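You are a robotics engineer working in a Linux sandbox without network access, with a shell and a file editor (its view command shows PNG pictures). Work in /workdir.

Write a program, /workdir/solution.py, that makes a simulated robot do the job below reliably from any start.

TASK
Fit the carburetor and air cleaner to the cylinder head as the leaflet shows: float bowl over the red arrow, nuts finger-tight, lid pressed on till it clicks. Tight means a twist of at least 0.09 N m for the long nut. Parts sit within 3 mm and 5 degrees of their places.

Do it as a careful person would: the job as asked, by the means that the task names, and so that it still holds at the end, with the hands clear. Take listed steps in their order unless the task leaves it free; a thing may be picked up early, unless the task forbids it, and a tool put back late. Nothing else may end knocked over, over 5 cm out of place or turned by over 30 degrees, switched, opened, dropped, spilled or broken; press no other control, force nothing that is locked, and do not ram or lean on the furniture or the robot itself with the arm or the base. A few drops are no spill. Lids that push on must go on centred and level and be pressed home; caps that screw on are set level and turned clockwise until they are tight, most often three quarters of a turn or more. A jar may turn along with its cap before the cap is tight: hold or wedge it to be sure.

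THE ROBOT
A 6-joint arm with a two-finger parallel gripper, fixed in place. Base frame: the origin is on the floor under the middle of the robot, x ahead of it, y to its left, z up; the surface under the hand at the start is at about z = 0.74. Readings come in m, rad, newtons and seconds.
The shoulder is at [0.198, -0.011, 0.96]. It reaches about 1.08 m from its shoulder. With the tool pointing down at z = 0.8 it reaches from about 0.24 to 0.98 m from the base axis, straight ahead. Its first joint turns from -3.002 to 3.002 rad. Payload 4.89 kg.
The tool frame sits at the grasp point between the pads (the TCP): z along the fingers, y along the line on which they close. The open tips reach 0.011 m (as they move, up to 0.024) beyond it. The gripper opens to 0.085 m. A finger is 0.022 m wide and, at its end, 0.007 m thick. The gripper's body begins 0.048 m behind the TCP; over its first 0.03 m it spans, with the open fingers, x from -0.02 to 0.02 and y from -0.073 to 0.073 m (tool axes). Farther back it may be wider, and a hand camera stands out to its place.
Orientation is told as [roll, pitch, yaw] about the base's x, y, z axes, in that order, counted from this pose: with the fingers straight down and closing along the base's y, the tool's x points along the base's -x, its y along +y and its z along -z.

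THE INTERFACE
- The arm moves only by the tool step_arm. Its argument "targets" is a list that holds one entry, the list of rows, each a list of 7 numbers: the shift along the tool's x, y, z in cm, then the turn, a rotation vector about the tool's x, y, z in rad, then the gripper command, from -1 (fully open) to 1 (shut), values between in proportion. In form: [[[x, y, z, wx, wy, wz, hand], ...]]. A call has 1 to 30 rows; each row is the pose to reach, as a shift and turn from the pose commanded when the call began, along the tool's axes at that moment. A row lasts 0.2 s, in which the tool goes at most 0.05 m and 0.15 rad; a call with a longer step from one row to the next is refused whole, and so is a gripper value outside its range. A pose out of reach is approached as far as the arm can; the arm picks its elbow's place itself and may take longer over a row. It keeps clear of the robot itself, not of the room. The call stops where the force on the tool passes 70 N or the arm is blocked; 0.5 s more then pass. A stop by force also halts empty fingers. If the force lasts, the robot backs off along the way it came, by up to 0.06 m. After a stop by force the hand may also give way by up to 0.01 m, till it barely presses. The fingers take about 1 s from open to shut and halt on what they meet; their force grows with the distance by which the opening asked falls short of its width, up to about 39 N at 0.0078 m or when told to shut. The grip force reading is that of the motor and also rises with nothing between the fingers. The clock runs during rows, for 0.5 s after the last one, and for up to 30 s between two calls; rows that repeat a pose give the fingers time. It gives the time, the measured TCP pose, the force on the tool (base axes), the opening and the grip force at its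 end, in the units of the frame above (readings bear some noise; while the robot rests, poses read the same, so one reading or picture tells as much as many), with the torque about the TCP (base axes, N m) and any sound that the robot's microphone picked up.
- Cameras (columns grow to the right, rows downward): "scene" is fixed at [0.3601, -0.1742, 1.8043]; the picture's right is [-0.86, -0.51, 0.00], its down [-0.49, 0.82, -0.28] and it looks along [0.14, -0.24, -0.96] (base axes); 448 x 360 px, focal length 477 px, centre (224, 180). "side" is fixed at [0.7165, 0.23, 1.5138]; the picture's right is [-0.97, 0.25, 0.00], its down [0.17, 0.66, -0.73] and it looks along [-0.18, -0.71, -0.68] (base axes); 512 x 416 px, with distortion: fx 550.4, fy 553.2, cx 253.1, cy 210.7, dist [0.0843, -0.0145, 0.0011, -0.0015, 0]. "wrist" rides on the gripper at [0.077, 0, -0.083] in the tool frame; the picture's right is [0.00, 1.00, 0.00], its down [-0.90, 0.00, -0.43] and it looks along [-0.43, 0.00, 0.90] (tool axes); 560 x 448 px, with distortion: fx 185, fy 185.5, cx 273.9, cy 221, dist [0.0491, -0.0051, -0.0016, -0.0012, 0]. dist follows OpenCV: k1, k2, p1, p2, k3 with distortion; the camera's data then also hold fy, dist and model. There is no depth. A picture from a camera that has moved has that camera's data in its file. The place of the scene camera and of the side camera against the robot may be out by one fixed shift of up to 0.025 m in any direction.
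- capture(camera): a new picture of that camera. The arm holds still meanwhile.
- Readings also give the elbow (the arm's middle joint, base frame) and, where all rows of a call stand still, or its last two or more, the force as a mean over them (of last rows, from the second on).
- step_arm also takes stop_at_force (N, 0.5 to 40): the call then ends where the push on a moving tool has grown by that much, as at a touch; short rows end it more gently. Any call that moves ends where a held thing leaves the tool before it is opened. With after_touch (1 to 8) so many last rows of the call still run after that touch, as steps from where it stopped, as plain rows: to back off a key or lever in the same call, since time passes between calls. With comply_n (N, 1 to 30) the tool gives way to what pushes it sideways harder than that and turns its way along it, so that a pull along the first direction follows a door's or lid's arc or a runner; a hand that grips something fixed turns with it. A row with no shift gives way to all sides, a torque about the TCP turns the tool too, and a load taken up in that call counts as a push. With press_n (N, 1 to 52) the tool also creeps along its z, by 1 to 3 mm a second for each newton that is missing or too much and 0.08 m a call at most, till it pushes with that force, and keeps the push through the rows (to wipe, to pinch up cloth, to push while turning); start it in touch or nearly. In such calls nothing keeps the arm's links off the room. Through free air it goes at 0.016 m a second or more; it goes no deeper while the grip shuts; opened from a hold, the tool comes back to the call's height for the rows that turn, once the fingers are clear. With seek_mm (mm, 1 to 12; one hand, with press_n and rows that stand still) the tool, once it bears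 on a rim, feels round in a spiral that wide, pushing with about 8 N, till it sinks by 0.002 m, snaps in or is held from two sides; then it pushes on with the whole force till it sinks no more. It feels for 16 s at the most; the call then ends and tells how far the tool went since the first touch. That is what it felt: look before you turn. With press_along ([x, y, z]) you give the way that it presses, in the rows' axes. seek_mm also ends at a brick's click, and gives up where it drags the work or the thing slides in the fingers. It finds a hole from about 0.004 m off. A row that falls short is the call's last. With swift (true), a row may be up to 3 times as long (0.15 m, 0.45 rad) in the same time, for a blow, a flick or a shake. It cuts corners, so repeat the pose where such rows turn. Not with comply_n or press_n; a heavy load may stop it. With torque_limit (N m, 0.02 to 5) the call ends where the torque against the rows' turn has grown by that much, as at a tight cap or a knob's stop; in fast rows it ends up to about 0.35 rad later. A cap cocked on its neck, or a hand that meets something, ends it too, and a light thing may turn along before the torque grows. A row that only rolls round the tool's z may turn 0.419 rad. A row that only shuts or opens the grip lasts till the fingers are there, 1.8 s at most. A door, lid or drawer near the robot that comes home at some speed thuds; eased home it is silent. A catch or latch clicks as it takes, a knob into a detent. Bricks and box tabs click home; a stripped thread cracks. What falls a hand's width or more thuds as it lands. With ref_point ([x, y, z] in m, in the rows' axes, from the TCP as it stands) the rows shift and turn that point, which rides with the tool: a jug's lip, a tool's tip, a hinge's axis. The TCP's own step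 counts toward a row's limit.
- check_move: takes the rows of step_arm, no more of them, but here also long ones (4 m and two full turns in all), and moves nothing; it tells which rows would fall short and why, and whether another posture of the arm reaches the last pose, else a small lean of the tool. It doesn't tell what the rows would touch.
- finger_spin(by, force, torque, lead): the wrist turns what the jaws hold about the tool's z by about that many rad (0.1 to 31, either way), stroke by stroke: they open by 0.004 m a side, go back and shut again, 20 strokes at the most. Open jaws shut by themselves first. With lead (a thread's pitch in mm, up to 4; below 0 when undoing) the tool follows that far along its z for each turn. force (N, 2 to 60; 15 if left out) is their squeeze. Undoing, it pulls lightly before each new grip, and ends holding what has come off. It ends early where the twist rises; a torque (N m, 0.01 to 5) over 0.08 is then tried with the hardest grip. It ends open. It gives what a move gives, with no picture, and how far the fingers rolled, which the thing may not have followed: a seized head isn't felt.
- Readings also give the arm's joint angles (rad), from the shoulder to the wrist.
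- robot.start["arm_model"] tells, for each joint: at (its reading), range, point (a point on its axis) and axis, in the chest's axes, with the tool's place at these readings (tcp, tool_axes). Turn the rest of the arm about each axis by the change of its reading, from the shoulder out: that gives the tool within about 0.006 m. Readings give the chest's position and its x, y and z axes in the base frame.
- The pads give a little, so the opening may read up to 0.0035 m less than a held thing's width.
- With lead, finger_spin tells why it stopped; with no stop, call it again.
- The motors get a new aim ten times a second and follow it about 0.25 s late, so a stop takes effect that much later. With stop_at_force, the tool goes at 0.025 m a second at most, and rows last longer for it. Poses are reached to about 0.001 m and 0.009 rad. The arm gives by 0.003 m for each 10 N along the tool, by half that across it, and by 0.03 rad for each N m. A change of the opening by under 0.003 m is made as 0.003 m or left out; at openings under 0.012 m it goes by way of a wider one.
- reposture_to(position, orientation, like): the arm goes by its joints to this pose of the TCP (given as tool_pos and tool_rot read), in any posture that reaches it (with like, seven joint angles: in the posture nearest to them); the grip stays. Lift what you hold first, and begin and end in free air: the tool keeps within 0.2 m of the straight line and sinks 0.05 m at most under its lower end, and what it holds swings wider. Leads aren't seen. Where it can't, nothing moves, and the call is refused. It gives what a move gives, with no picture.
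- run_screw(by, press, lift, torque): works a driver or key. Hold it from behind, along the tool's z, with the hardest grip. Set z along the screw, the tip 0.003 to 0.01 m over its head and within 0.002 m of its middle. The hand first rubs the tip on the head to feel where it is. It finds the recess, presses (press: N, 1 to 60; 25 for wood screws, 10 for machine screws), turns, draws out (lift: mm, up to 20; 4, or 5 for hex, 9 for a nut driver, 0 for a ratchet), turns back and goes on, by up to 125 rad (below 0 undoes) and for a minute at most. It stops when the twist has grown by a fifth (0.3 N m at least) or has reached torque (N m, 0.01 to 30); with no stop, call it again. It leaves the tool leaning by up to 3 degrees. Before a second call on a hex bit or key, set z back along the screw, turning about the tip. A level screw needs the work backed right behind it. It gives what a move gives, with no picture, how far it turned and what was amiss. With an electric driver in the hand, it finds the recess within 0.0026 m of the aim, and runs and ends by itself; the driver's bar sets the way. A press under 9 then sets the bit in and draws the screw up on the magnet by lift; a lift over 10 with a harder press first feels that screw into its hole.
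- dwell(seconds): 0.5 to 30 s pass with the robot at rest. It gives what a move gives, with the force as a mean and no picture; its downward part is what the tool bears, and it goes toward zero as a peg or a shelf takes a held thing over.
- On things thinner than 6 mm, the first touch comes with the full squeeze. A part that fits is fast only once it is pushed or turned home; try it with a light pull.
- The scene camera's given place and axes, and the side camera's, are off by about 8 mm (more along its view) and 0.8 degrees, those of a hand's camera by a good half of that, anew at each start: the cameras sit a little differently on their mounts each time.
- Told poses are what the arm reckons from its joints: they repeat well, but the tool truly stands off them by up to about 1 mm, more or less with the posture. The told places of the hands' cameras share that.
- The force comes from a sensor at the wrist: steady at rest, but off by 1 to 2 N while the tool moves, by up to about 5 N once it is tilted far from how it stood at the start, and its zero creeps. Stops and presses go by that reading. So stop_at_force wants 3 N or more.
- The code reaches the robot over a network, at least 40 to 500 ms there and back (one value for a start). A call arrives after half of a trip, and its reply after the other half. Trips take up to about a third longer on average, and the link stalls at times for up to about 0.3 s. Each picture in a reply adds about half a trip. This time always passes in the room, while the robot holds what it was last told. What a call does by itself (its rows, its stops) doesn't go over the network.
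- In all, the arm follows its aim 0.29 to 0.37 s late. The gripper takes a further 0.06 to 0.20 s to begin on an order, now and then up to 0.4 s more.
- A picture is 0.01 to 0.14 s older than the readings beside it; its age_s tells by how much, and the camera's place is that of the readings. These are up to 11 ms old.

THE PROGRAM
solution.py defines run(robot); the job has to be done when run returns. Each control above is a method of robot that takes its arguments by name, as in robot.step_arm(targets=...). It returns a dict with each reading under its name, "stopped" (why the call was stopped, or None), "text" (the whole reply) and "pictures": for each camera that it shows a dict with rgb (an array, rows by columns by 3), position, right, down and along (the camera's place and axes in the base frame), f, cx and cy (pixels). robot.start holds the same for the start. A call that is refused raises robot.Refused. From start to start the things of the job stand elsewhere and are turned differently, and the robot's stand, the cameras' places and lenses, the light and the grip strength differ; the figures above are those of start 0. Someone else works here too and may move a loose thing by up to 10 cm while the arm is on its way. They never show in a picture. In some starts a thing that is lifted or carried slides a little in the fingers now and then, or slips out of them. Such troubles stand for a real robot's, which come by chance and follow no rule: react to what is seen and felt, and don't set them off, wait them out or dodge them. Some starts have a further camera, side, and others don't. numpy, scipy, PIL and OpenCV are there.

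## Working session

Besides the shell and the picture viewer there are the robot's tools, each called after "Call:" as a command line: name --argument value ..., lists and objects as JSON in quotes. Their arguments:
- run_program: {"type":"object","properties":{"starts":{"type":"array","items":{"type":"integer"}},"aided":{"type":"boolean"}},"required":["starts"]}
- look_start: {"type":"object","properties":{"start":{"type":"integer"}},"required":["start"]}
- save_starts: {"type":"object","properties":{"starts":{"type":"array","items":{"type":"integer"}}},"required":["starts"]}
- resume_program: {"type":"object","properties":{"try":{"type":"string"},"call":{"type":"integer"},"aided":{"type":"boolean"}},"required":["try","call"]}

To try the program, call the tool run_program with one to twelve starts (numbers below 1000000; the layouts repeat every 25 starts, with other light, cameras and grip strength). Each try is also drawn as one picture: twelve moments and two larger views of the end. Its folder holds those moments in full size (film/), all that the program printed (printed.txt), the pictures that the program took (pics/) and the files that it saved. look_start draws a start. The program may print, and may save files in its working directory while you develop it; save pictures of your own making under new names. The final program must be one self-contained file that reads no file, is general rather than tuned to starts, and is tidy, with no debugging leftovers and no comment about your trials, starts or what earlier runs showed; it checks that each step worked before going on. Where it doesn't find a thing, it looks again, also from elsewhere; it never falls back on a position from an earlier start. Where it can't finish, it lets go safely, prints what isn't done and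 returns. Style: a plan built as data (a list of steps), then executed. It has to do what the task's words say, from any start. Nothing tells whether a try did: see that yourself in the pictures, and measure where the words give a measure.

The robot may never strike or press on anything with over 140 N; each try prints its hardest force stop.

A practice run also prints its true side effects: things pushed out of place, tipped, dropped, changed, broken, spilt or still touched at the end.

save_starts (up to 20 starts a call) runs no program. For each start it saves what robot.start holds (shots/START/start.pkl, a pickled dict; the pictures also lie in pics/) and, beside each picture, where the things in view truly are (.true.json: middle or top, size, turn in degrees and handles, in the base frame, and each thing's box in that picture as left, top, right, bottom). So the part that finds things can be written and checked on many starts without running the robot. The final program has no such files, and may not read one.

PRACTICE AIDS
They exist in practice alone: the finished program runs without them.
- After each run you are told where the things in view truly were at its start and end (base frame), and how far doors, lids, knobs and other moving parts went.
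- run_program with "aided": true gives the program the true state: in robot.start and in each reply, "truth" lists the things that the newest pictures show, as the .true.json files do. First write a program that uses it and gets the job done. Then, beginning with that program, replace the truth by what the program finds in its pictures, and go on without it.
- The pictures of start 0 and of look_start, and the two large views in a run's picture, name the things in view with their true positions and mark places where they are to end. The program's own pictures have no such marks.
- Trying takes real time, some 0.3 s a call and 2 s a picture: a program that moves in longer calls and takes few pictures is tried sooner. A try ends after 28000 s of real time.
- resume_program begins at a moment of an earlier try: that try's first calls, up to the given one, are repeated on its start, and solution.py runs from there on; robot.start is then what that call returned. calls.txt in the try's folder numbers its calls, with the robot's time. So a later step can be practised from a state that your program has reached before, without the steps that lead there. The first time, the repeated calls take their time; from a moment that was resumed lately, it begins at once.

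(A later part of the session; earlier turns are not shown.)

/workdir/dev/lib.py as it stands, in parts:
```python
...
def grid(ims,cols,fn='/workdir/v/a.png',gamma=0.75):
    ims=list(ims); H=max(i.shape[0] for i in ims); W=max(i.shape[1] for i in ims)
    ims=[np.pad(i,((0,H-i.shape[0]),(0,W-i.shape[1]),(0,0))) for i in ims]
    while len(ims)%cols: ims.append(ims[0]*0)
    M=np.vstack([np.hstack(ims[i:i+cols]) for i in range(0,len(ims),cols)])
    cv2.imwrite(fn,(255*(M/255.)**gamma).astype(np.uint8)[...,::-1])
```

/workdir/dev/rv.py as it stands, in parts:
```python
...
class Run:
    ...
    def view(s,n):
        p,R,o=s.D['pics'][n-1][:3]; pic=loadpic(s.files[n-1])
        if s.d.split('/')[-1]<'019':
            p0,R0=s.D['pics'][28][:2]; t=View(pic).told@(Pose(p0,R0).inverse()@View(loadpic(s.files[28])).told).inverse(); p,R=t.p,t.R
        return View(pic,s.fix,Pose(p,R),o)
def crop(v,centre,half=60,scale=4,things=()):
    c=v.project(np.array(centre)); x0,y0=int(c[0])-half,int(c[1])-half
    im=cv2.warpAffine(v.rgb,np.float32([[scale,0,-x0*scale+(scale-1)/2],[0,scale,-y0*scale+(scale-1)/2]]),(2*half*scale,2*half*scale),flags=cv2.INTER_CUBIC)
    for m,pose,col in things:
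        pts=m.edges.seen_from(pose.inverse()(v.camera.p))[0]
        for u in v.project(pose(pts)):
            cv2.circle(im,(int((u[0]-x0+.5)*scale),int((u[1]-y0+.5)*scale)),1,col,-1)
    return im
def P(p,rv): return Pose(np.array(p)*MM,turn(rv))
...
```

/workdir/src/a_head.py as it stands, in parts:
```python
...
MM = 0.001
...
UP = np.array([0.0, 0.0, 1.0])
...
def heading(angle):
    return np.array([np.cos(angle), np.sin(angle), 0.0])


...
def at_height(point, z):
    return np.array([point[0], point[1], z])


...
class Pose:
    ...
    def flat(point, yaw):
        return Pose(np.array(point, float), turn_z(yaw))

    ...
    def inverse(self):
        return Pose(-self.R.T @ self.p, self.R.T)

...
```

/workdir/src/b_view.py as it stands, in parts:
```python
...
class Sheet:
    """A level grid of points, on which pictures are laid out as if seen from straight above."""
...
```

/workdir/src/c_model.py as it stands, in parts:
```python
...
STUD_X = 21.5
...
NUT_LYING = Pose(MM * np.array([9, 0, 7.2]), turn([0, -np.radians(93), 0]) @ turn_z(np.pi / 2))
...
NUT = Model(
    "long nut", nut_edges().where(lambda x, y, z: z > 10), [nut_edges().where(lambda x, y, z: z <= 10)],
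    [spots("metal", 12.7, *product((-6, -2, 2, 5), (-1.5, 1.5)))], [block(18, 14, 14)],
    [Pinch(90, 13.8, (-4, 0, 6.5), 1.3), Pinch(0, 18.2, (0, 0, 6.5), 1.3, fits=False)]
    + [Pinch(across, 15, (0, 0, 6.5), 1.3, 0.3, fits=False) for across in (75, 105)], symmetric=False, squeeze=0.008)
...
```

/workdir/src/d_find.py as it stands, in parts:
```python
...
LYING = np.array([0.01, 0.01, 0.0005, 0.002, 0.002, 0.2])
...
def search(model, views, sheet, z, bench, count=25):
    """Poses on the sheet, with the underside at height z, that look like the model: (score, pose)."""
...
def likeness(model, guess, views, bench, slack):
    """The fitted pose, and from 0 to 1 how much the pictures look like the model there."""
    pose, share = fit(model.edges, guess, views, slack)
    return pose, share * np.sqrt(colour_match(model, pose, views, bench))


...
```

```bash
cd /workdir; grep -v "there (" runs/021_start0/dbg.txt | cut -c1-190 | tail -70; cat dev/rv.py
```

```text
[104s p17]    hold (0.1 0.1) -0.003 share 0.81 0.81 n=168 TRUE (-1.2 0.5 0.7) tilt 0
[112s p18]    hold (-0.0 0.1) 0.002 share 0.86 0.86 n=168 TRUE (-0.5 0.0 0.4) tilt 0
[133s p18]   let go (-0.2 0.6 106.0) rv(0.005 -0.006 -3.140)
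[145s p20]   SEATED port gasket (-0.1 -0.7 64.6) rv(-0.017 -0.040 -3.137) 0.78 TRUE (576.0 -364.0 805.0) yaw -135 tilt 0
[151s p21] spot insulator block 1 (843.0 -277.1 740.4) rv(-0.000 -0.000 -2.961) 0.75 TRUE (844.0 -290.0 747.0) yaw -170 tilt 0
[151s p21]   choose (True, 0.0, 0.0588, 'lean', 0.0)
[171s p23]    grip 0.0548 -> 0.0589 18.1 [0.0, -0.3, 0.0]
[174s p25]    hold (-0.0 0.0) -0.002 share 0.79 0.79 n=243 TRUE (1.0 12.1 6.2) tilt 0
[184s p26]    hold (-0.0 0.1) -0.001 share 0.73 0.73 n=243 TRUE (1.1 12.0 7.4) tilt 0
[207s p26]   let go (0.2 0.1 97.9) rv(-0.001 0.002 -0.001)
[219s p28]   SEATED insulator block (0.5 0.1 65.5) rv(0.012 0.000 -0.000) 0.68 TRUE (585.0 -373.0 812.0) yaw -135 tilt 0
[225s p29] spot carburetor gasket 1 (703.0 -299.1 754.6) rv(0.000 0.000 0.969) 0.94 TRUE (702.0 -299.0 755.0) yaw -125 tilt 0
[225s p29]   choose (True, 0.0, 0.0614, 'lean', 0.0)
[240s p31]    grip 0.0574 -> 0.0612 17.3 [0.1, -0.4, -0.2]
[243s p33]    hold (0.1 -0.0) -0.007 share 0.82 0.82 n=164 TRUE (-1.2 0.0 0.1) tilt 0
[252s p34]    hold (0.1 0.0) -0.004 share 0.87 0.87 n=164 TRUE (-1.6 -0.0 0.6) tilt 0
[272s p34]   let go (-0.1 -0.1 109.5) rv(0.005 0.009 -3.138)
[284s p36]   SEATED carburetor gasket (0.0 -0.5 79.8) rv(-0.009 -0.012 -3.133) 0.84 TRUE (576.0 -364.0 820.0) yaw -134 tilt 0
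[292s p37] spot carburetor 1 (547.4 -241.4 740.4) rv(-0.000 0.000 -2.816) 0.9 TRUE (540.0 -230.0 766.0) yaw -161 tilt 0
[292s p37]   choose (True, 0.0, 0.0588, 'lean', 0.0)
[313s p39]    grip 0.0548 -> 0.0589 19.1 [-0.5, -0.6, -0.2]
[316s p41]    hold (-0.0 0.0) -0.002 share 0.82 0.82 n=158 TRUE (4.1 -12.7 26.1) tilt 0
[323s p42]    hold (-0.2 0.1) -0.003 share 0.87 0.87 n=158 TRUE (3.7 -13.1 26.6) tilt 0
[347s p42]   let go (0.0 -0.2 81.3) rv(-0.001 0.004 0.004)
[359s p44]   SEATED carburetor (0.3 0.1 81.0) rv(-0.002 -0.007 -0.007) 0.83 TRUE (566.0 -357.0 847.0) yaw -135 tilt 0
[366s p45] spot spacer plate 1 (756.6 -335.9 754.4) rv(0.000 0.000 0.970) 0.9 TRUE (756.0 -336.0 756.0) yaw -125 tilt 0
[366s p45]   choose (True, 0.0, 0.0588, 'lean', 0.0)
[380s p47]    grip 0.0548 -> 0.0589 16.9 [-0.2, 0.4, -0.4]
[383s p49]    hold (0.0 0.0) -0.004 share 0.73 0.73 n=163 TRUE (-1.4 1.0 2.6) tilt 0
[389s p50]    hold (0.0 0.1) -0.004 share 0.77 0.77 n=163 TRUE (-0.6 0.6 2.2) tilt 0
[408s p50]   let go (-0.2 0.2 136.3) rv(-0.010 -0.008 3.141)
[420s p52]   SEATED spacer plate (-0.9 -0.2 133.1) rv(-0.005 -0.021 -3.136) 0.78 TRUE (577.0 -364.0 875.0) yaw -135 tilt 0
[427s p53] spot air cleaner base 1 (355.6 -467.9 739.8) rv(-0.000 -0.000 2.784) 0.81 TRUE (354.0 -468.0 746.0) yaw -21 tilt 0
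[427s p53]   choose (True, 0.03, 0.06, 'lean', 0.0)
[449s p55]    grip 0.056 -> 0.06 18.1 [-0.3, 0.0, -0.5]
[452s p57]    hold (-0.0 0.0) -0.000 share 0.83 0.83 n=417 TRUE (1.7 0.1 6.3) tilt 0
[461s p58]    hold (-0.0 -0.0) 0.002 share 0.72 0.72 n=417 TRUE (0.2 -1.3 6.3) tilt 1
[474s p58]     reply: stopped in row 3: touch as was asked; the co   (0.4 -0.1 151.4) [-0.7, -0.5, 0.6] 0.06
[477s p59]    hold (-0.0 -0.0) 0.003 share 0.71 0.71 n=417 TRUE (0.6 -0.7 5.6) tilt 0
[488s p59]     reply: stopped in row 3: touch as was asked; the co   (-0.4 -0.2 152.0) [0.2, -0.1, -0.6] 0.06
[491s p60]    hold (-0.1 0.0) 0.002 share 0.71 0.71 n=417 TRUE (0.6 -1.3 6.1) tilt 1
[503s p60]     reply: stopped in row 4: touch as was asked; the co   (-1.3 -0.0 151.8) [-0.2, -0.5, -0.5] 0.06
[505s p61]    hold (-0.1 0.1) 0.002 share 0.69 0.69 n=417 TRUE (0.9 -1.4 6.1) tilt 1
[524s p61]   let go (1.1 -0.1 137.2) rv(-0.003 0.003 0.003)
[535s p63]   SEATED air cleaner base (-0.1 0.6 136.9) rv(0.001 0.003 0.009) 0.60 TRUE (577.0 -365.0 883.0) yaw 45 tilt 0
[543s p64] spot long nut 1 (312.6 -677.1 740.7) rv(-0.000 -0.000 1.568) 0.54 TRUE (311.0 -680.0 747.0) yaw 88 tilt 93
[543s p64]   choose (True, 0.77, 0.0138, 'lean', 0.39)
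[562s p66]    grip 0.0058 -> 0.014 29.1 [-1.2, -1.0, 0.1]
[565s p68]    hold (-0.0 0.1) 0.004 share 0.70 0.70 n=94 TRUE (-2.0 1.2 5.8) tilt 93
[576s p69]    hold (-0.1 -0.0) 0.006 share 0.67 0.67 n=94 TRUE (-2.3 1.4 6.7) tilt 174
[587s p69]     reply: stopped in row 4: touch as was asked; the co   (-22.1 -0.5 150.3) [2.8, 0.5, -0.6] 0.014
[590s p70]    hold (-0.1 -0.1) 0.003 share 0.69 0.69 n=94 TRUE (-2.6 1.2 6.7) tilt 173
[602s p70]     reply: stopped in row 3: touch as was asked; the co   (-21.7 0.2 151.0) [3.3, 0.0, 0.3] 0.014
[604s p71]    hold (-0.1 -0.1) 0.005 share 0.67 0.67 n=94 TRUE (-2.1 1.7 6.1) tilt 174
[619s p71]   let go (-22.1 -1.0 147.8) rv(0.000 -0.000 -0.523)
[630s p73]   SEATED long nut (-21.6 -0.2 147.6) rv(0.011 0.037 -0.522) 0.44 TRUE (591.0 -349.0 896.0) yaw 103 tilt 180
[712s p73]     reply:   18.326 (591.8 -348.3 916.5) [-0.7, -0.3, -0.9] 0.0221
[775s p73]     reply:   15.708 (591.6 -348.6 914.8) [-0.3, 0.1, -0.3] 0.0221
[811s p73]     reply: the twist at the wrist rose to the torque as  3.997 (591.6 -348.5 914.3) [-0.6, 0.0, -0.3] 0.0216
[824s p75]   NOT SEATED long nut (-21.4 -0.2 157.1) rv(0.009 0.009 -0.523) 0.41 TRUE (592.0 -349.0 890.0) yaw 62 tilt 180
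[824s p75] !! TROUBLE carry_out it is not home
[828s p75]   choose (True, 0.77, 0.0138, 'lean', 1.24)
[846s p77]    NOT THERE (593.8 -355.4 906.3) rv(-1.456 1.097 1.355) 0.24 TRUE (592.0 -349.0 890.0) yaw 62 tilt 180
[846s p77] !! TROUBLE take it is no longer where it was seen
[849s p77]   choose (True, 0.77, 0.0138, 'lean', 1.24)
[860s p79]    NOT THERE (594.7 -355.1 906.9) rv(-1.464 1.077 1.339) 0.23 TRUE (592.0 -349.0 890.0) yaw 62 tilt 180
[860s p79] !! TROUBLE take it is no longer where it was seen
[863s p79]   choose (True, 0.77, 0.0138, 'lean', 1.24)
[875s p81]    NOT THERE (594.5 -355.2 906.7) rv(-1.469 1.066 1.331) 0.27 TRUE (592.0 -349.0 890.0) yaw 62 tilt 180
[875s p81] !! TROUBLE take it is no longer where it was seen
# helpers to look at a debug run
exec(open('/workdir/dev/lib.py').read())
class Run:
    def __init__(s,d):
        if not os.path.isdir(str(d)): d=glob.glob(f'/workdir/runs/{int(d):03d}_*')[0]
        s.d=d; s.D=pickle.load(open(d+'/dbg.pkl','rb')); s.files=[f for f in sorted(glob.glob(d+'/pics/*_wrist.png'))]
        s.files=s.files[len(s.files)-len(s.D['pics']):]
        s.fix,s.z,s.bench=s.D['fix'],s.D['z'],s.D['bench']; s.head=s.D['head'] and Pose(*s.D['head'])
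    def view(s,n):
        p,R,o=s.D['pics'][n-1][:3]; pic=loadpic(s.files[n-1])
        if s.d.split('/')[-1]<'019':
            p0,R0=s.D['pics'][28][:2]; t=View(pic).told@(Pose(p0,R0).inverse()@View(loadpic(s.files[28])).told).inverse(); p,R=t.p,t.R
        return View(pic,s.fix,Pose(p,R),o)
def crop(v,centre,half=60,scale=4,things=()):
    c=v.project(np.array(centre)); x0,y0=int(c[0])-half,int(c[1])-half
    im=cv2.warpAffine(v.rgb,np.float32([[scale,0,-x0*scale+(scale-1)/2],[0,scale,-y0*scale+(scale-1)/2]]),(2*half*scale,2*half*scale),flags=cv2.INTER_CUBIC)
    for m,pose,col in things:
        pts=m.edges.seen_from(pose.inverse()(v.camera.p))[0]
        for u in v.project(pose(pts)):
            cv2.circle(im,(int((u[0]-x0+.5)*scale),int((u[1]-y0+.5)*scale)),1,col,-1)
    return im
def P(p,rv): return Pose(np.array(p)*MM,turn(rv))
class FakeRobot:
    def __init__(s,start): s.start=start
class Replay:
    """runs Job.survey on the stored pictures of a run"""
    def __new__(c,r,start=0):
        j=Job(FakeRobot(pickle.load(open(f'/workdir/shots/{start%25}/start.pkl','rb')))); n=[0]
        def look():
            n[0]+=1; v=r.view(n[0]); v.correct(j.hand.fix); j.hand.pose=v.tool; return v
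        j.hand.look=look; j.travel=lambda *a,**k:None; j.n=n
        return j
```

```bash
cd /workdir; cat dev/lib.py | head -60; cat > /tmp/t1.py <<'E'
exec(open('/workdir/dev/rv.py').read())
r=Run(21)
ims=[]
for n,z in ((72,147),(73,147),(74,141),(75,141)):
    v=r.view(n); pose=r.head@Pose.flat(MM*np.array([-STUD_X,0,z]),-0.523)@NUT_LYING.inverse()
    ims.append(crop(v,r.head(MM*np.array([-STUD_X,0,152])),30,7))
    ims.append(crop(v,r.head(MM*np.array([-STUD_X,0,152])),30,7,[(NUT,pose,(255,0,0))]))
im=np.vstack([np.hstack(ims[0::2]),np.hstack(ims[1::2])])
cv2.imwrite('/workdir/v/a.png',im[...,::-1])
E
python3 /tmp/t1.py
```

```text
import glob,json,pickle,sys,time,os
src=''.join(open(f).read() for f in sorted(glob.glob('/workdir/src/*.py')))
exec(compile(src,'all','exec'))
np.set_printoptions(precision=4,suppress=True,linewidth=200)
def truth(s):
    T={}
    for c in ['scene','wrist','side']:
        for t in json.load(open(f'/workdir/shots/{s%25}/pics/000_{c}.true.json'))['things']:
            T[(t['name'],tuple(t['centre']))]=t
    return list(T.values())
def loadpic(fn):
    p=json.load(open(fn[:-4]+'.json')); p['rgb']=cv2.imread(fn)[...,::-1].copy(); return p
_d=pickle.load(open('/workdir/shots/0/start.pkl','rb'))
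_M=View(_d['pictures']['wrist']).told
_m=_d['arm_model']
MOUNT=Pose(np.array(_d['tool_pos']),DOWN_AXES).inverse()@_M
def mkview(p,fix=np.zeros(6),opening=0.085):
    t=View(p).told@MOUNT.inverse()
    return View(p,fix,t,opening)
def loadrun(d,cam='wrist'): return [loadpic(f) for f in sorted(glob.glob(d+f'/pics/*_{cam}.png'))]
def grid(ims,cols,fn='/workdir/v/a.png',gamma=0.75):
    ims=list(ims); H=max(i.shape[0] for i in ims); W=max(i.shape[1] for i in ims)
    ims=[np.pad(i,((0,H-i.shape[0]),(0,W-i.shape[1]),(0,0))) for i in ims]
    while len(ims)%cols: ims.append(ims[0]*0)
    M=np.vstack([np.hstack(ims[i:i+cols]) for i in range(0,len(ims),cols)])
    cv2.imwrite(fn,(255*(M/255.)**gamma).astype(np.uint8)[...,::-1])
```

View /workdir/v/a.png

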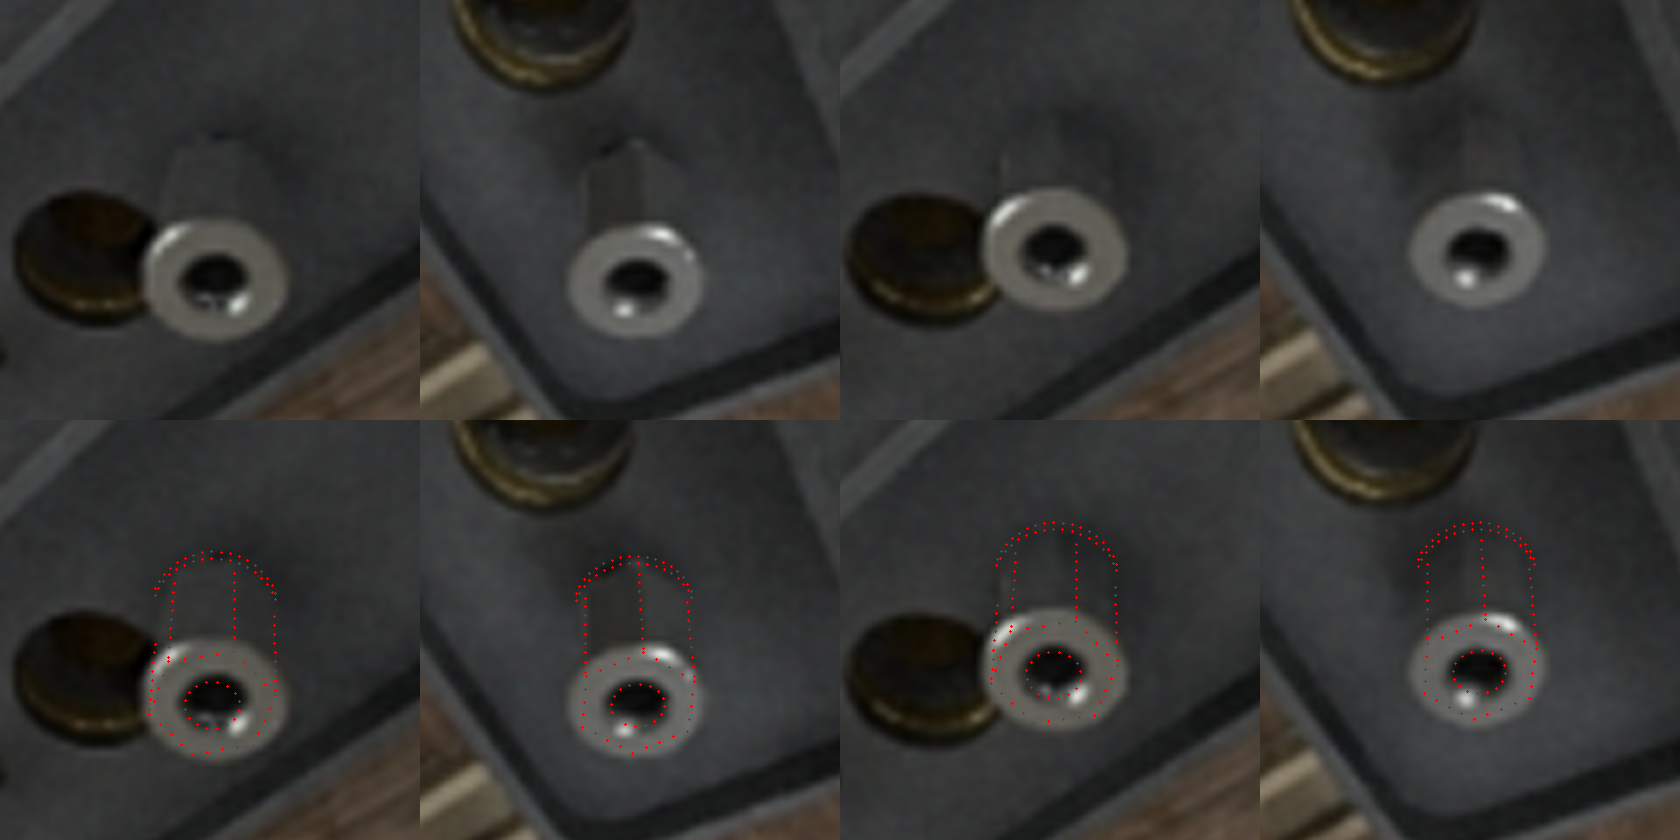

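```bash
cd /workdir; ls runs; ls v | head -50; cat > /tmp/t1.py <<'E'
exec(open('/workdir/dev/rv.py').read())
r=Run(21)
ims=[]
pose=P((312.6,-677.1,740.7),(0,0,1.568))
for n in (64,65,66,67):
    v=r.view(n)
    ims.append(crop(v,pose(UP*.007),30,7))
    ims.append(crop(v,pose(UP*.007),30,7,[(NUT,pose,(255,0,0))]))
im=np.vstack([np.hstack(ims[0::2]),np.hstack(ims[1::2])])
grid([im],1)
E
python3 /tmp/t1.py
```

```text
002_start1
004_start16
005_start16
006_start16
007_start16
008_start100
008_start101
008_start102
008_start103
008_start104
008_start105
008_start106
008_start107
008_start108
008_start109
008_start110
008_start111
009_start16
010_start16
011_start16
012_start16
013_start16
014_start16
015_start16
016_start16
017_start16
018_start16
019_start0
019_start1
019_start2
019_start4
019_start8
019_start9
020_start0
021_start0
a.png
b.png
m0.png
m1.png
```

View /workdir/v/a.png

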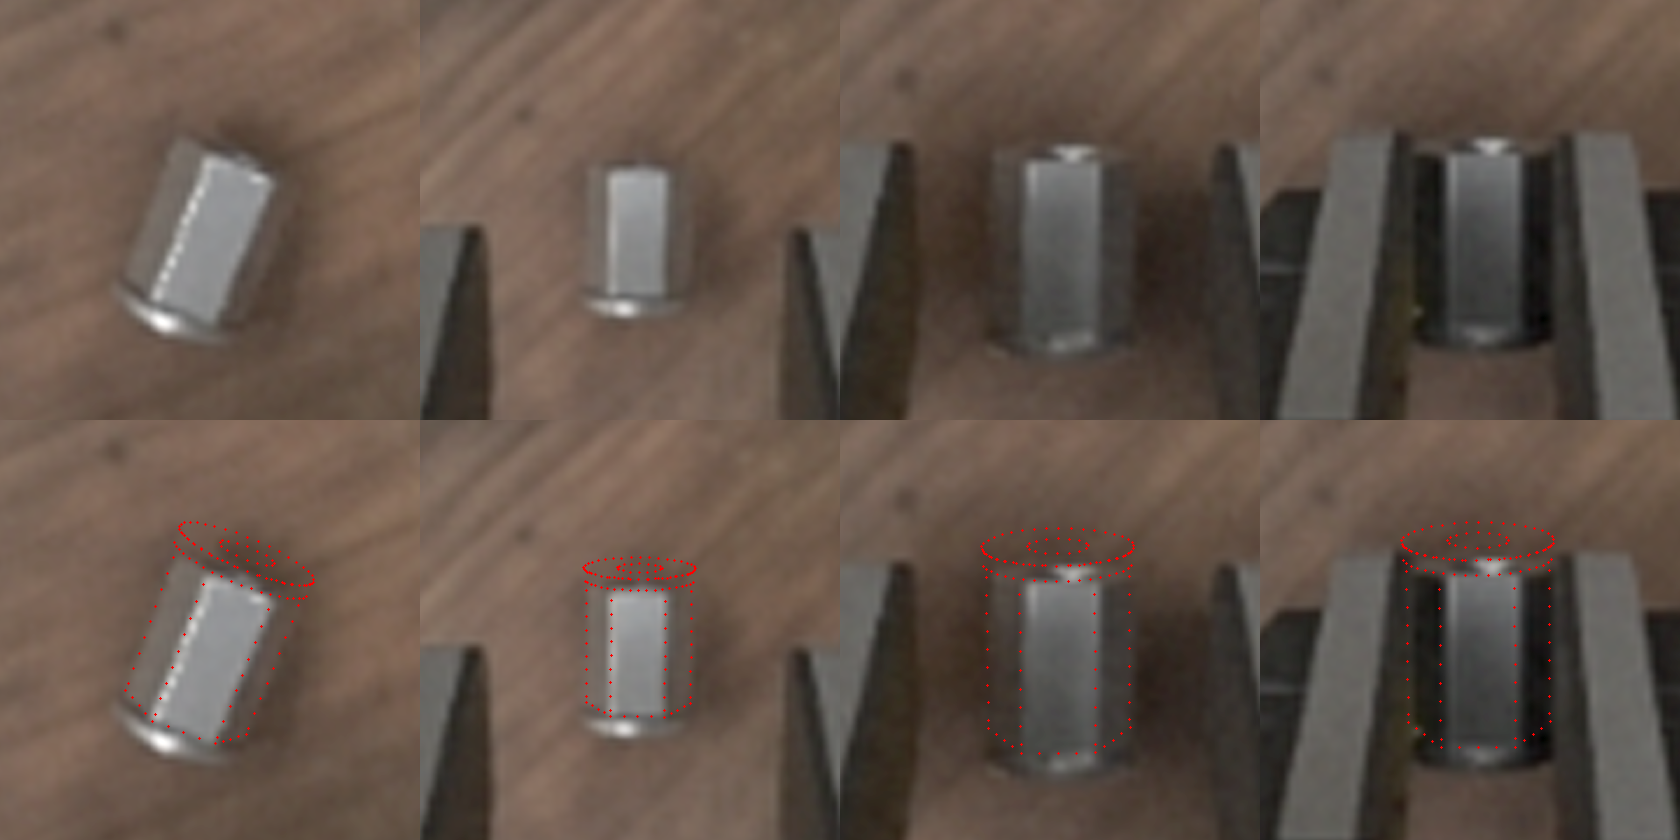

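```bash
cd /workdir; ls runs/018_start16 | head -20; grep -n "nut" runs/018_start16/dbg.txt | cut -c1-170 | head -20; ls runs/018_start16/film; python3 - <<'E'
import json
for s in (0,16):
  for c in ('scene','wrist','side'):
    try: d=json.load(open(f'/workdir/shots/{s}/pics/000_{c}.true.json'))
    except: continue
    for t in d['things']:
        if 'nut' in t['name']: print(s,c,t)
    print([k for k in d if k!='things'])
E
```

```text
calls.txt
dbg.pkl
dbg.txt
film
film.png
pics
printed.txt
solution.py
134:[444s p55]     spot long nut 1 [671.2 277.9 740. ] rv[ 0.    -0.    -2.382] 0.69 cpu 0.2
135:[444s p55]   choose long nut [671.2 277.9 740. ] rv[ 0.    -0.    -2.382] (True, np.float64(0.78), np.float64(0.0138), 'lean', 0.52)
136:[451s p56]       like long nut 1 0.70 col 0.99 [671.1 278.2 740.1] rv[ 0.     0.    -2.388] d [-0.1  0.3  0. ] 0.006
137:[459s p57]       like long nut 1 0.71 col 0.94 [671.  278.2 740.1] rv[-0.     0.    -2.378] d [-0.1 -0.  -0. ] 0.010
139:[463s p58]       like long nut 1 0.71 col 0.95 [672.1 276.8 785.2] rv[-0.005  0.005 -2.399] d [ 1.5 -1.4  0.4] 0.022
141:[472s p59]       like long nut 1 0.30 col 0.22 [573.9 424.8 911.7] rv[ 1.938  0.514 -1.933] d [ 0.9  0.4 -0.4] 0.047
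142:[472s p59]       like long nut 1 0.30 col 0.22 [573.9 424.8 911.7] rv[ 1.938  0.514 -1.933] d [ 0.9  0.4 -0.4] 0.047
143:[472s p59]       like long nut 1 0.30 col 0.17 [574.8 425.6 914.6] rv[ 2.241  0.623 -1.649] d [ 2.3  1.5 -0. ] 0.024
144:[472s p59]       like long nut 1 0.33 col 0.23 [573.8 424.7 909.6] rv[ 1.693  0.453 -2.113] d [0.8 0.4 0. ] 0.019
145:[472s p59]       like long nut 1 0.39 col 0.38 [577.1 426.7 910.4] rv[ 1.978  0.534 -1.903] d [0.1 0.2 0.6] 0.015
146:[472s p59]       like long nut 1 0.38 col 0.35 [576.  426.2 913.7] rv[ 2.22   0.618 -1.666] d [-0.4 -0.   1.4] 0.023
147:[472s p59]       like long nut 1 0.36 col 0.38 [576.7 426.7 907.4] rv[ 1.751  0.483 -2.077] d [-0.2  0.3  0. ] 0.039
148:[472s p59]       like long nut 1 0.37 col 0.30 [576.  426.  914.5] rv[ 2.016  0.528 -1.859] d [ 1.   0.5 -2. ] 0.031
149:[472s p59]       like long nut 1 0.19 col 0.18 [574.7 425.5 919.5] rv[ 2.226  0.598 -1.639] d [0.2 0.2 0.5] 0.006
150:[472s p59]       like long nut 1 0.18 col 0.19 [575.6 425.9 914.1] rv[ 1.736  0.452 -2.065] d [0.7 0.5 0.1] 0.029
151:[472s p59]       like long nut 1 0.36 col 0.28 [579.  427.9 914.6] rv[ 1.971  0.536 -1.902] d [0.1 0.2 0.3] 0.015
152:[472s p59]       like long nut 1 0.38 col 0.23 [577.7 427.2 916.7] rv[ 2.231  0.611 -1.648] d [-0.7 -0.3 -0.1] 0.011
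153:[472s p59]       like long nut 1 0.30 col 0.24 [578.8 427.7 911.9] rv[ 1.792  0.474 -2.05 ] d [-0.   0.1  0.2] 0.068
154:[472s p59]       like long nut 1 0.23 col 0.24 [571.7 423.5 907.4] rv[ 1.977  0.508 -1.884] d [ 0.6  0.3 -0.3] 0.016
155:[472s p59]       like long nut 1 0.21 col 0.22 [571.3 423.4 910.7] rv[ 2.222  0.582 -1.645] d [0.7 0.5 0.6] 0.013
00_0s.png
01_70s.png
02_97s.png
03_140s.png
04_196s.png
05_248s.png
06_353s.png
07_436s.png
08_656s.png
09_972s.png
10_1078s.png
11_1255s.png
0 scene {'name': 'long nut', 'centre': [0.599, -0.481, 0.747], 'size': [0.014, 0.014, 0.018], 'yaw': -63.0, 'tilt': 93, 'foot_top_z': [0.739, 0.754], 'box': [197, 136, 203, 145]}
0 scene {'name': 'long nut', 'centre': [0.311, -0.68, 0.747], 'size': [0.014, 0.014, 0.018], 'yaw': 88.0, 'tilt': 93, 'foot_top_z': [0.739, 0.754], 'box': [345, 125, 354, 134]}
['time_s']
0 wrist {'name': 'long nut', 'centre': [0.599, -0.481, 0.747], 'size': [0.014, 0.014, 0.018], 'yaw': -63.0, 'tilt': 93, 'foot_top_z': [0.739, 0.754], 'box': [298, 316, 305, 323]}
0 wrist {'name': 'long nut', 'centre': [0.311, -0.68, 0.747], 'size': [0.014, 0.014, 0.018], 'yaw': 88.0, 'tilt': 93, 'foot_top_z': [0.739, 0.754], 'box': [224, 236, 233, 242]}
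['time_s']
0 side {'name': 'long nut', 'centre': [0.599, -0.481, 0.747], 'size': [0.014, 0.014, 0.018], 'yaw': -63.0, 'tilt': 93, 'foot_top_z': [0.739, 0.754], 'box': [214, 237, 225, 249]}
0 side {'name': 'long nut', 'centre': [0.311, -0.68, 0.747], 'size': [0.014, 0.014, 0.018], 'yaw': 88.0, 'tilt': 93, 'foot_top_z': [0.739, 0.754], 'box': [323, 153, 331, 162]}
['time_s']
16 scene {'name': 'long nut', 'centre': [0.549, 0.115, 0.747], 'size': [0.014, 0.014, 0.018], 'yaw': -48.0, 'tilt': 93, 'foot_top_z': [0.739, 0.754], 'box': [150, 221, 158, 229]}
16 scene {'name': 'long nut', 'centre': [0.669, 0.279, 0.747], 'size': [0.014, 0.014, 0.018], 'yaw': 44.0, 'tilt': 93, 'foot_top_z': [0.739, 0.754], 'box': [231, 233, 239, 241]}
['time_s']
16 wrist {'name': 'long nut', 'centre': [0.549, 0.115, 0.747], 'size': [0.014, 0.014, 0.018], 'yaw': -48.0, 'tilt': 93, 'foot_top_z': [0.739, 0.754], 'box': [192, 165, 203, 176]}
16 wrist {'name': 'long nut', 'centre': [0.669, 0.279, 0.747], 'size': [0.014, 0.014, 0.018], 'yaw': 44.0, 'tilt': 93, 'foot_top_z': [0.739, 0.754], 'box': [269, 217, 278, 226]}
['time_s']
16 side {'name': 'long nut', 'centre': [0.549, 0.115, 0.747], 'size': [0.014, 0.014, 0.018], 'yaw': -48.0, 'tilt': 93, 'foot_top_z': [0.739, 0.754], 'box': [291, 177, 298, 185]}
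16 side {'name': 'long nut', 'centre': [0.669, 0.279, 0.747], 'size': [0.014, 0.014, 0.018], 'yaw': 44.0, 'tilt': 93, 'foot_top_z': [0.739, 0.754], 'box': [214, 197, 223, 204]}
['time_s']
```

```bash
cd /workdir; grep -n -i "seated\|reply\|let go" runs/018_start16/dbg.txt | cut -c1-150 | sed -n 1,45p; cat > /tmp/t1.py <<'E'
exec(open('/workdir/dev/rv.py').read())
r=Run(18)
ims=[]
for n in (55,57,59,60,61,62,63,64,65,66,67,68):
    v=r.view(n); c=np.array([.6712,.2779,.747]) if n<58 else r.head(MM*np.array([0,0,152]))
    ims.append(crop(v,c,30 if n<58 else 70,7 if n<58 else 3))
grid(ims,4)
E
python3 /tmp/t1.py
```

```text
23:[128s p17]   let go port gasket [  0.5   0.1 108. ] rv[-0.    -0.001  3.14 ]
25:[137s p19]   SEATED port gasket [-0.  -0.2 64.7] rv[-0.012  0.019  3.135]
35:[177s p24]     reply: stopped in row 11: the force on the tool changed by as much    [565.  399.6 896.5] [-0.2, 0.0, 0.4] 0.0588
36:[178s p24]     reply: stopped in row 4: the force on the tool changed by as much a   [565.  399.5 896.5] [-0.3, -0.3, 1.1] 0.0588
37:[180s p24]     reply: stopped in row 4: the force on the tool changed by as much a   [565.  399.5 896.5] [-0.4, -0.2, 0.8] 0.0588
39:[182s p24]   let go insulator block [  0.2   0.1 132.9] rv[ 0.004 -0.003  0.006]
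41:[191s p26]   SEATED insulator block [-0.2 -0.4 65.2] rv[ 0.011 -0.008 -0.002]
52:[239s p31]   let go carburetor gasket [ -0.7   0.4 108.4] rv[-0.001  0.001 -3.138]
54:[248s p33]   SEATED carburetor gasket [-0.3  0.  79.6] rv[-0.007 -0.004  3.13 ]
64:[299s p38]     reply: stopped in row 4: the force on the tool changed by as much a   [566.5 399.9 899.8] [-1.4, 0.2, -2.1] 0.0588
66:[308s p38]   let go carburetor [-0.   0.  81.4] rv[ 0.002 -0.005 -0.003]
68:[318s p40]   SEATED carburetor [-0.   0.5 80.9] rv[-0.    -0.004  0.   ]
79:[365s p45]   let go spacer plate [  0.5   0.7 136.6] rv[-0.01   0.005  3.14 ]
81:[374s p47]   SEATED spacer plate [  0.2   0.2 133.1] rv[ 0.007 -0.007 -3.137]
127:[420s p52]     reply: stopped in row 4: the force on the tool changed by as much a   [567.4 399.1 912.7] [-0.6, -0.1, 0.3] 0.06
128:[422s p52]     reply: stopped in row 5: the force on the tool changed by as much a   [567. 399. 912.] [-1.2, -0.1, -0.1] 0.06
129:[423s p52]     reply: stopped in row 3: the force on the tool changed by as much a   [567.  399.1 912. ] [-1.4, -0.1, 0.1] 0.06
131:[425s p52]   let go air cleaner base [ -0.7  -0.4 147.8] rv[-0.008  0.    -3.138]
133:[436s p54]   SEATED air cleaner base [ -0.5   0.1 136.7] rv[ 0.005  0.019 -3.108]
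161:[484s p59]     reply: stopped in row 3: the force on the tool changed by as much a   [543.6 408.3 910.7] [4.1, 0.2, 1.1] 0.014
182:[499s p60]     reply: stopped in row 3: the force on the tool changed by as much a   [544.1 408.3 910.5] [3.8, 0.5, 1.6] 0.014
203:[510s p61]     reply: stopped in row 2: the force on the tool changed by as much a   [544.9 409.4 916.7] [2.3, 0.3, 0.8] 0.014
206:[520s p62]     reply: stopped in row 3: the force on the tool changed by as much a   [547.7 410.4 916. ] [2.5, 0.7, 1.3] 0.014
209:[532s p63]     reply: stopped in row 2: the force on the tool changed by as much a   [546.9 412.2 916. ] [3.0, 0.3, 1.6] 0.0136
212:[542s p64]     reply: stopped in row 2: the force on the tool changed by as much a   [548.8 410.1 915.6] [2.6, 0.2, 1.1] 0.0136
233:[557s p65]     reply: stopped in row 3: the force on the tool changed by as much a   [546.6 410.3 915.7] [3.1, 0.1, 1.5] 0.0136
237:[572s p66]   let go long nut [-25.6   7.7 156.4] rv[ 0.843  1.451 -0.797]
239:[582s p68]   SEATED long nut [-21.5   0.3 147. ] rv[0.001 0.001 0.531]
240:[656s p68]     reply:   18.85 [565.7 421.5 916.5] [-0.5, 0.1, 0.1] 0.0192
241:[726s p68]     reply:   18.85 [566.2 422.1 914.3] [-0.7, 0.3, 0.4] 0.0192
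242:[747s p68]     reply: the twist at the wrist rose to the torque asked for  0.332 [566.  421.9 914.5] [-0.2, 0.0, 0.0] 0.0192
271:[794s p73]     reply: stopped in row 3: the force on the tool changed by as much a   [552.3 370.7 914.4] [2.3, 0.5, 1.0] 0.014
274:[809s p74]     reply: stopped in row 3: the force on the tool changed by as much a   [551.8 370.  913.7] [2.5, 0.2, 0.8] 0.014
277:[823s p75]     reply: stopped in row 3: the force on the tool changed by as much a   [551.  369.6 912.1] [2.4, 0.5, 0.5] 0.014
279:[828s p75]   let go long nut [ 18.6   4.4 157.8] rv[ 0.846  1.456 -0.797]
281:[839s p77]   SEATED long nut [ 21.6  -0.5 147. ] rv[-0.004 -0.006  0.525]
282:[912s p77]     reply:   19.024 [566.  378.5 917.4] [-0.7, -0.2, 0.1] 0.0216
283:[972s p77]     reply:   15.708 [565.6 378.2 915.7] [-0.9, -0.2, -0.2] 0.0216
284:[1005s p77]     reply: the twist at the wrist rose to the torque asked for  3.56 [566.3 378.6 915.5] [-1.2, 0.0, 0.0] 0.0212
295:[1058s p82]     reply: stopped in row 6: the force on the tool changed by as much a   [566.4 401.7 918.5] [-1.2, 0.0, 0.6] 0.0448
296:[1060s p82]     reply: stopped in row 3: the force on the tool changed by as much a   [566.6 401.5 918.6] [-1.0, 0.1, 0.9] 0.0448
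298:[1062s p82]   let go pleated filter [ -1.9   0.1 143.6] rv[-0.004  0.002  0.033]
300:[1073s p84]   SEATED pleated filter [ -0.2   1.2 142.7] rv[ 0.022 -0.038  0.038]
305:[1099s p87]     reply: stopped in row 3: the held thing left the tool; the commande   [580.  -81.5 764.4] [-0.9, -0.1, 0.5] 0.0364
348:[1129s p89]   let go foam pad [ -1.1   0.4 169.2] rv[-0.004 -0.002  0.031]
```

View /workdir/v/a.png

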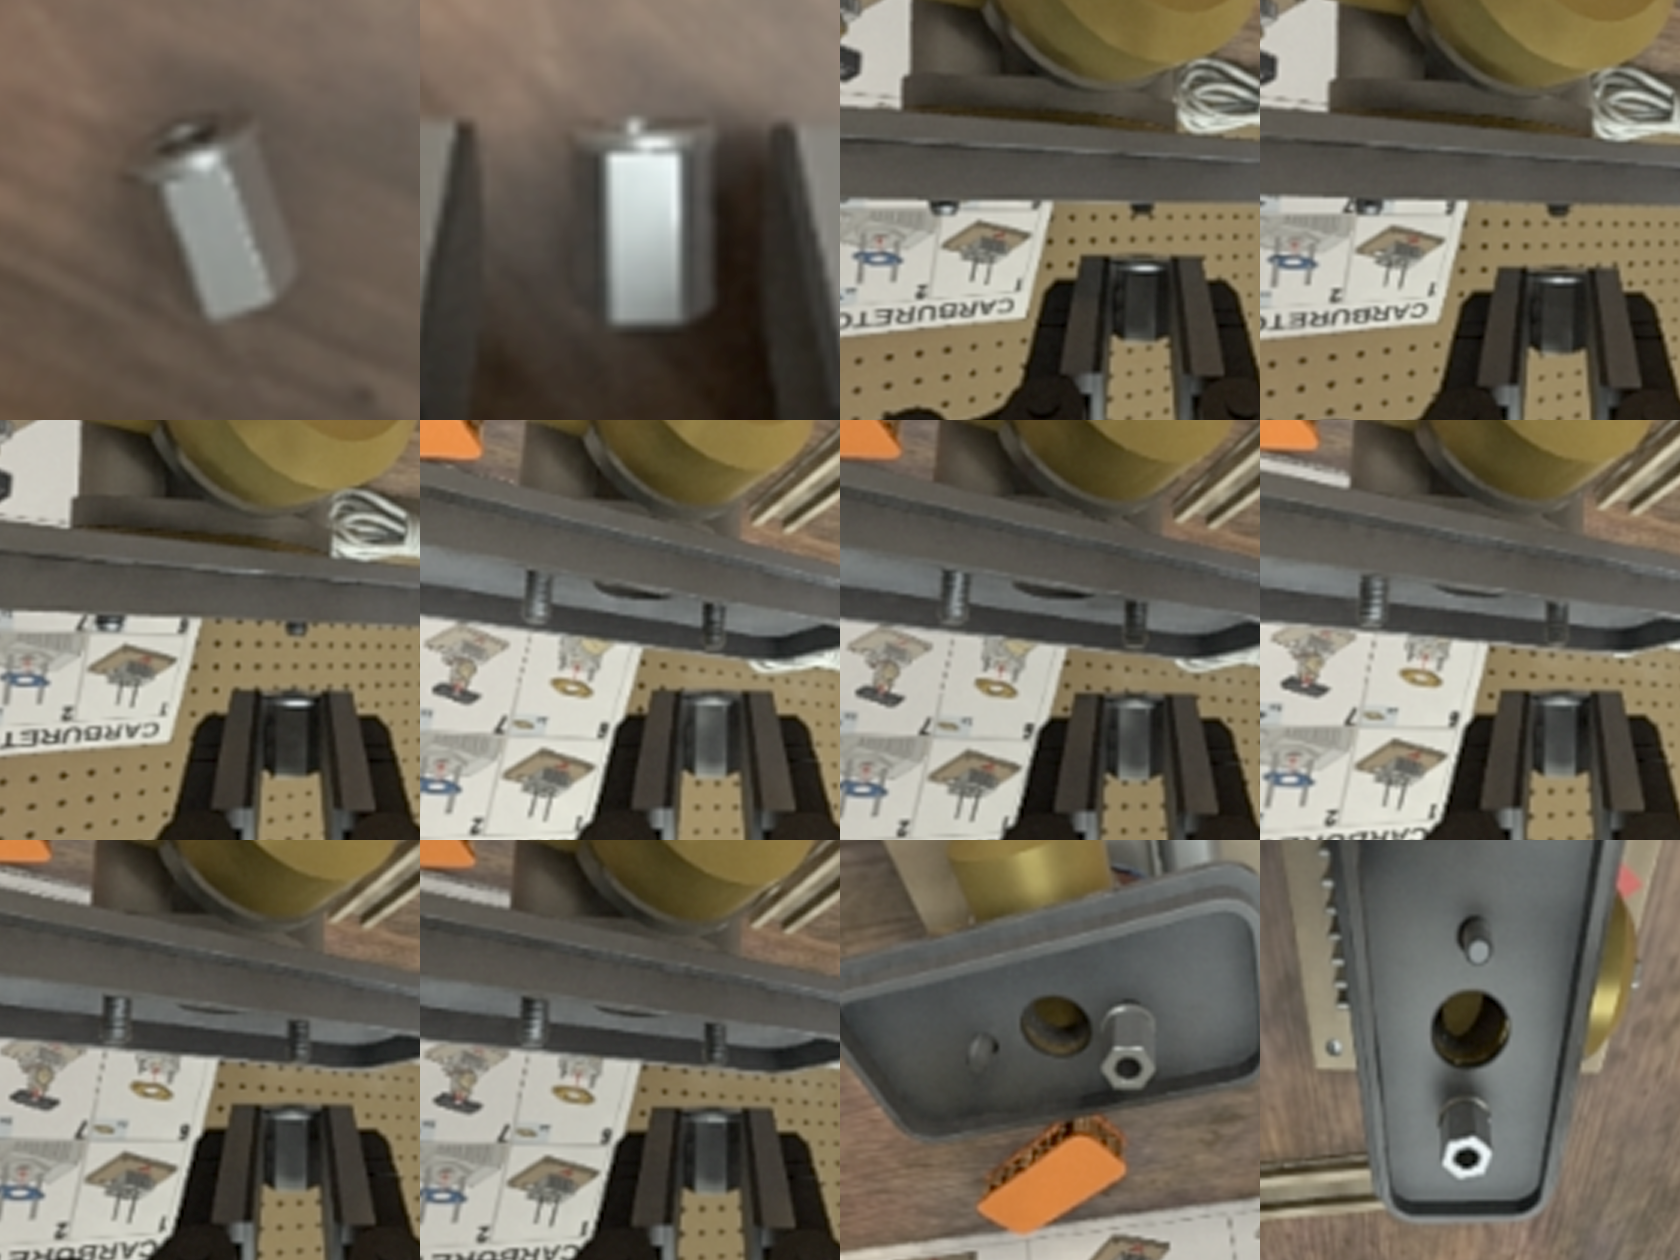

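```bash
cd /workdir; ls runs/008_start100/pics | wc -l; cat > /tmp/t1.py <<'E'
exec(open('/workdir/dev/rv.py').read())
def both(views,c,yaw,r):
    out=[]
    for flip in (0,np.pi):
        best=max((likeness(NUT,Pose.flat(at_height(c,r.z)+heading(yaw)*dx*MM,yaw+flip),views,r.bench,LYING) for dx in (-3,0,3)),key=lambda e:e[1])
        out.append((round(best[1],2),(best[0].p*1000).round(1)))
    return out
r=Run(21)
for n in (64,65,66): print(n,both([r.view(n)],np.array([.3126,-.678,0]),-1.57,r))
v=[r.view(64)]
for s,p in search(NUT,v,Sheet(np.array([.3126,-.678,0]),.09,.09,.001),r.z,r.bench,12)[:6]: print(round(s,3),p.p*1000,p.yaw)
r=Run(18)
for n in (55,56,57): print(n,both([r.view(n)],np.array([.6712,.2779,0]),-2.382,r))
E
python3 /tmp/t1.py
```

```text
42
64 [(np.float64(0.69), array([ 312.6, -677.8,  740.7])), (np.float64(0.52), array([ 312.7, -678.6,  740.7]))]
65 [(np.float64(0.78), array([ 312.5, -679.3,  740.7])), (np.float64(0.51), array([ 312.4, -678.5,  740.7]))]
66 [(np.float64(0.58), array([ 312.9, -680. ,  740.7])), (np.float64(0.5), array([ 313. , -680.5,  740.7]))]
0.393 [ 311.6    -678.      740.6799] 1.611073136329651
0.09 [ 319.6    -759.      740.6799] -3.061039034520285
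0.085 [ 335.6    -735.      740.6799] 2.094395160675049
0.082 [ 327.6    -739.      740.6799] 2.094395160675049
0.08 [ 342.6    -731.      740.6799] 2.094395160675049
0.074 [ 363.6    -750.      740.6799] 0.48332193493843084
55 [(np.float64(0.69), array([671.2, 277.9, 740. ])), (np.float64(0.61), array([671.8, 278.4, 740.1]))]
56 [(np.float64(0.71), array([671.1, 278.2, 740. ])), (np.float64(0.64), array([671.7, 278.9, 740.1]))]
57 [(np.float64(0.71), array([671. , 278.2, 740. ])), (np.float64(0.65), array([671.2, 278.2, 740. ]))]
```

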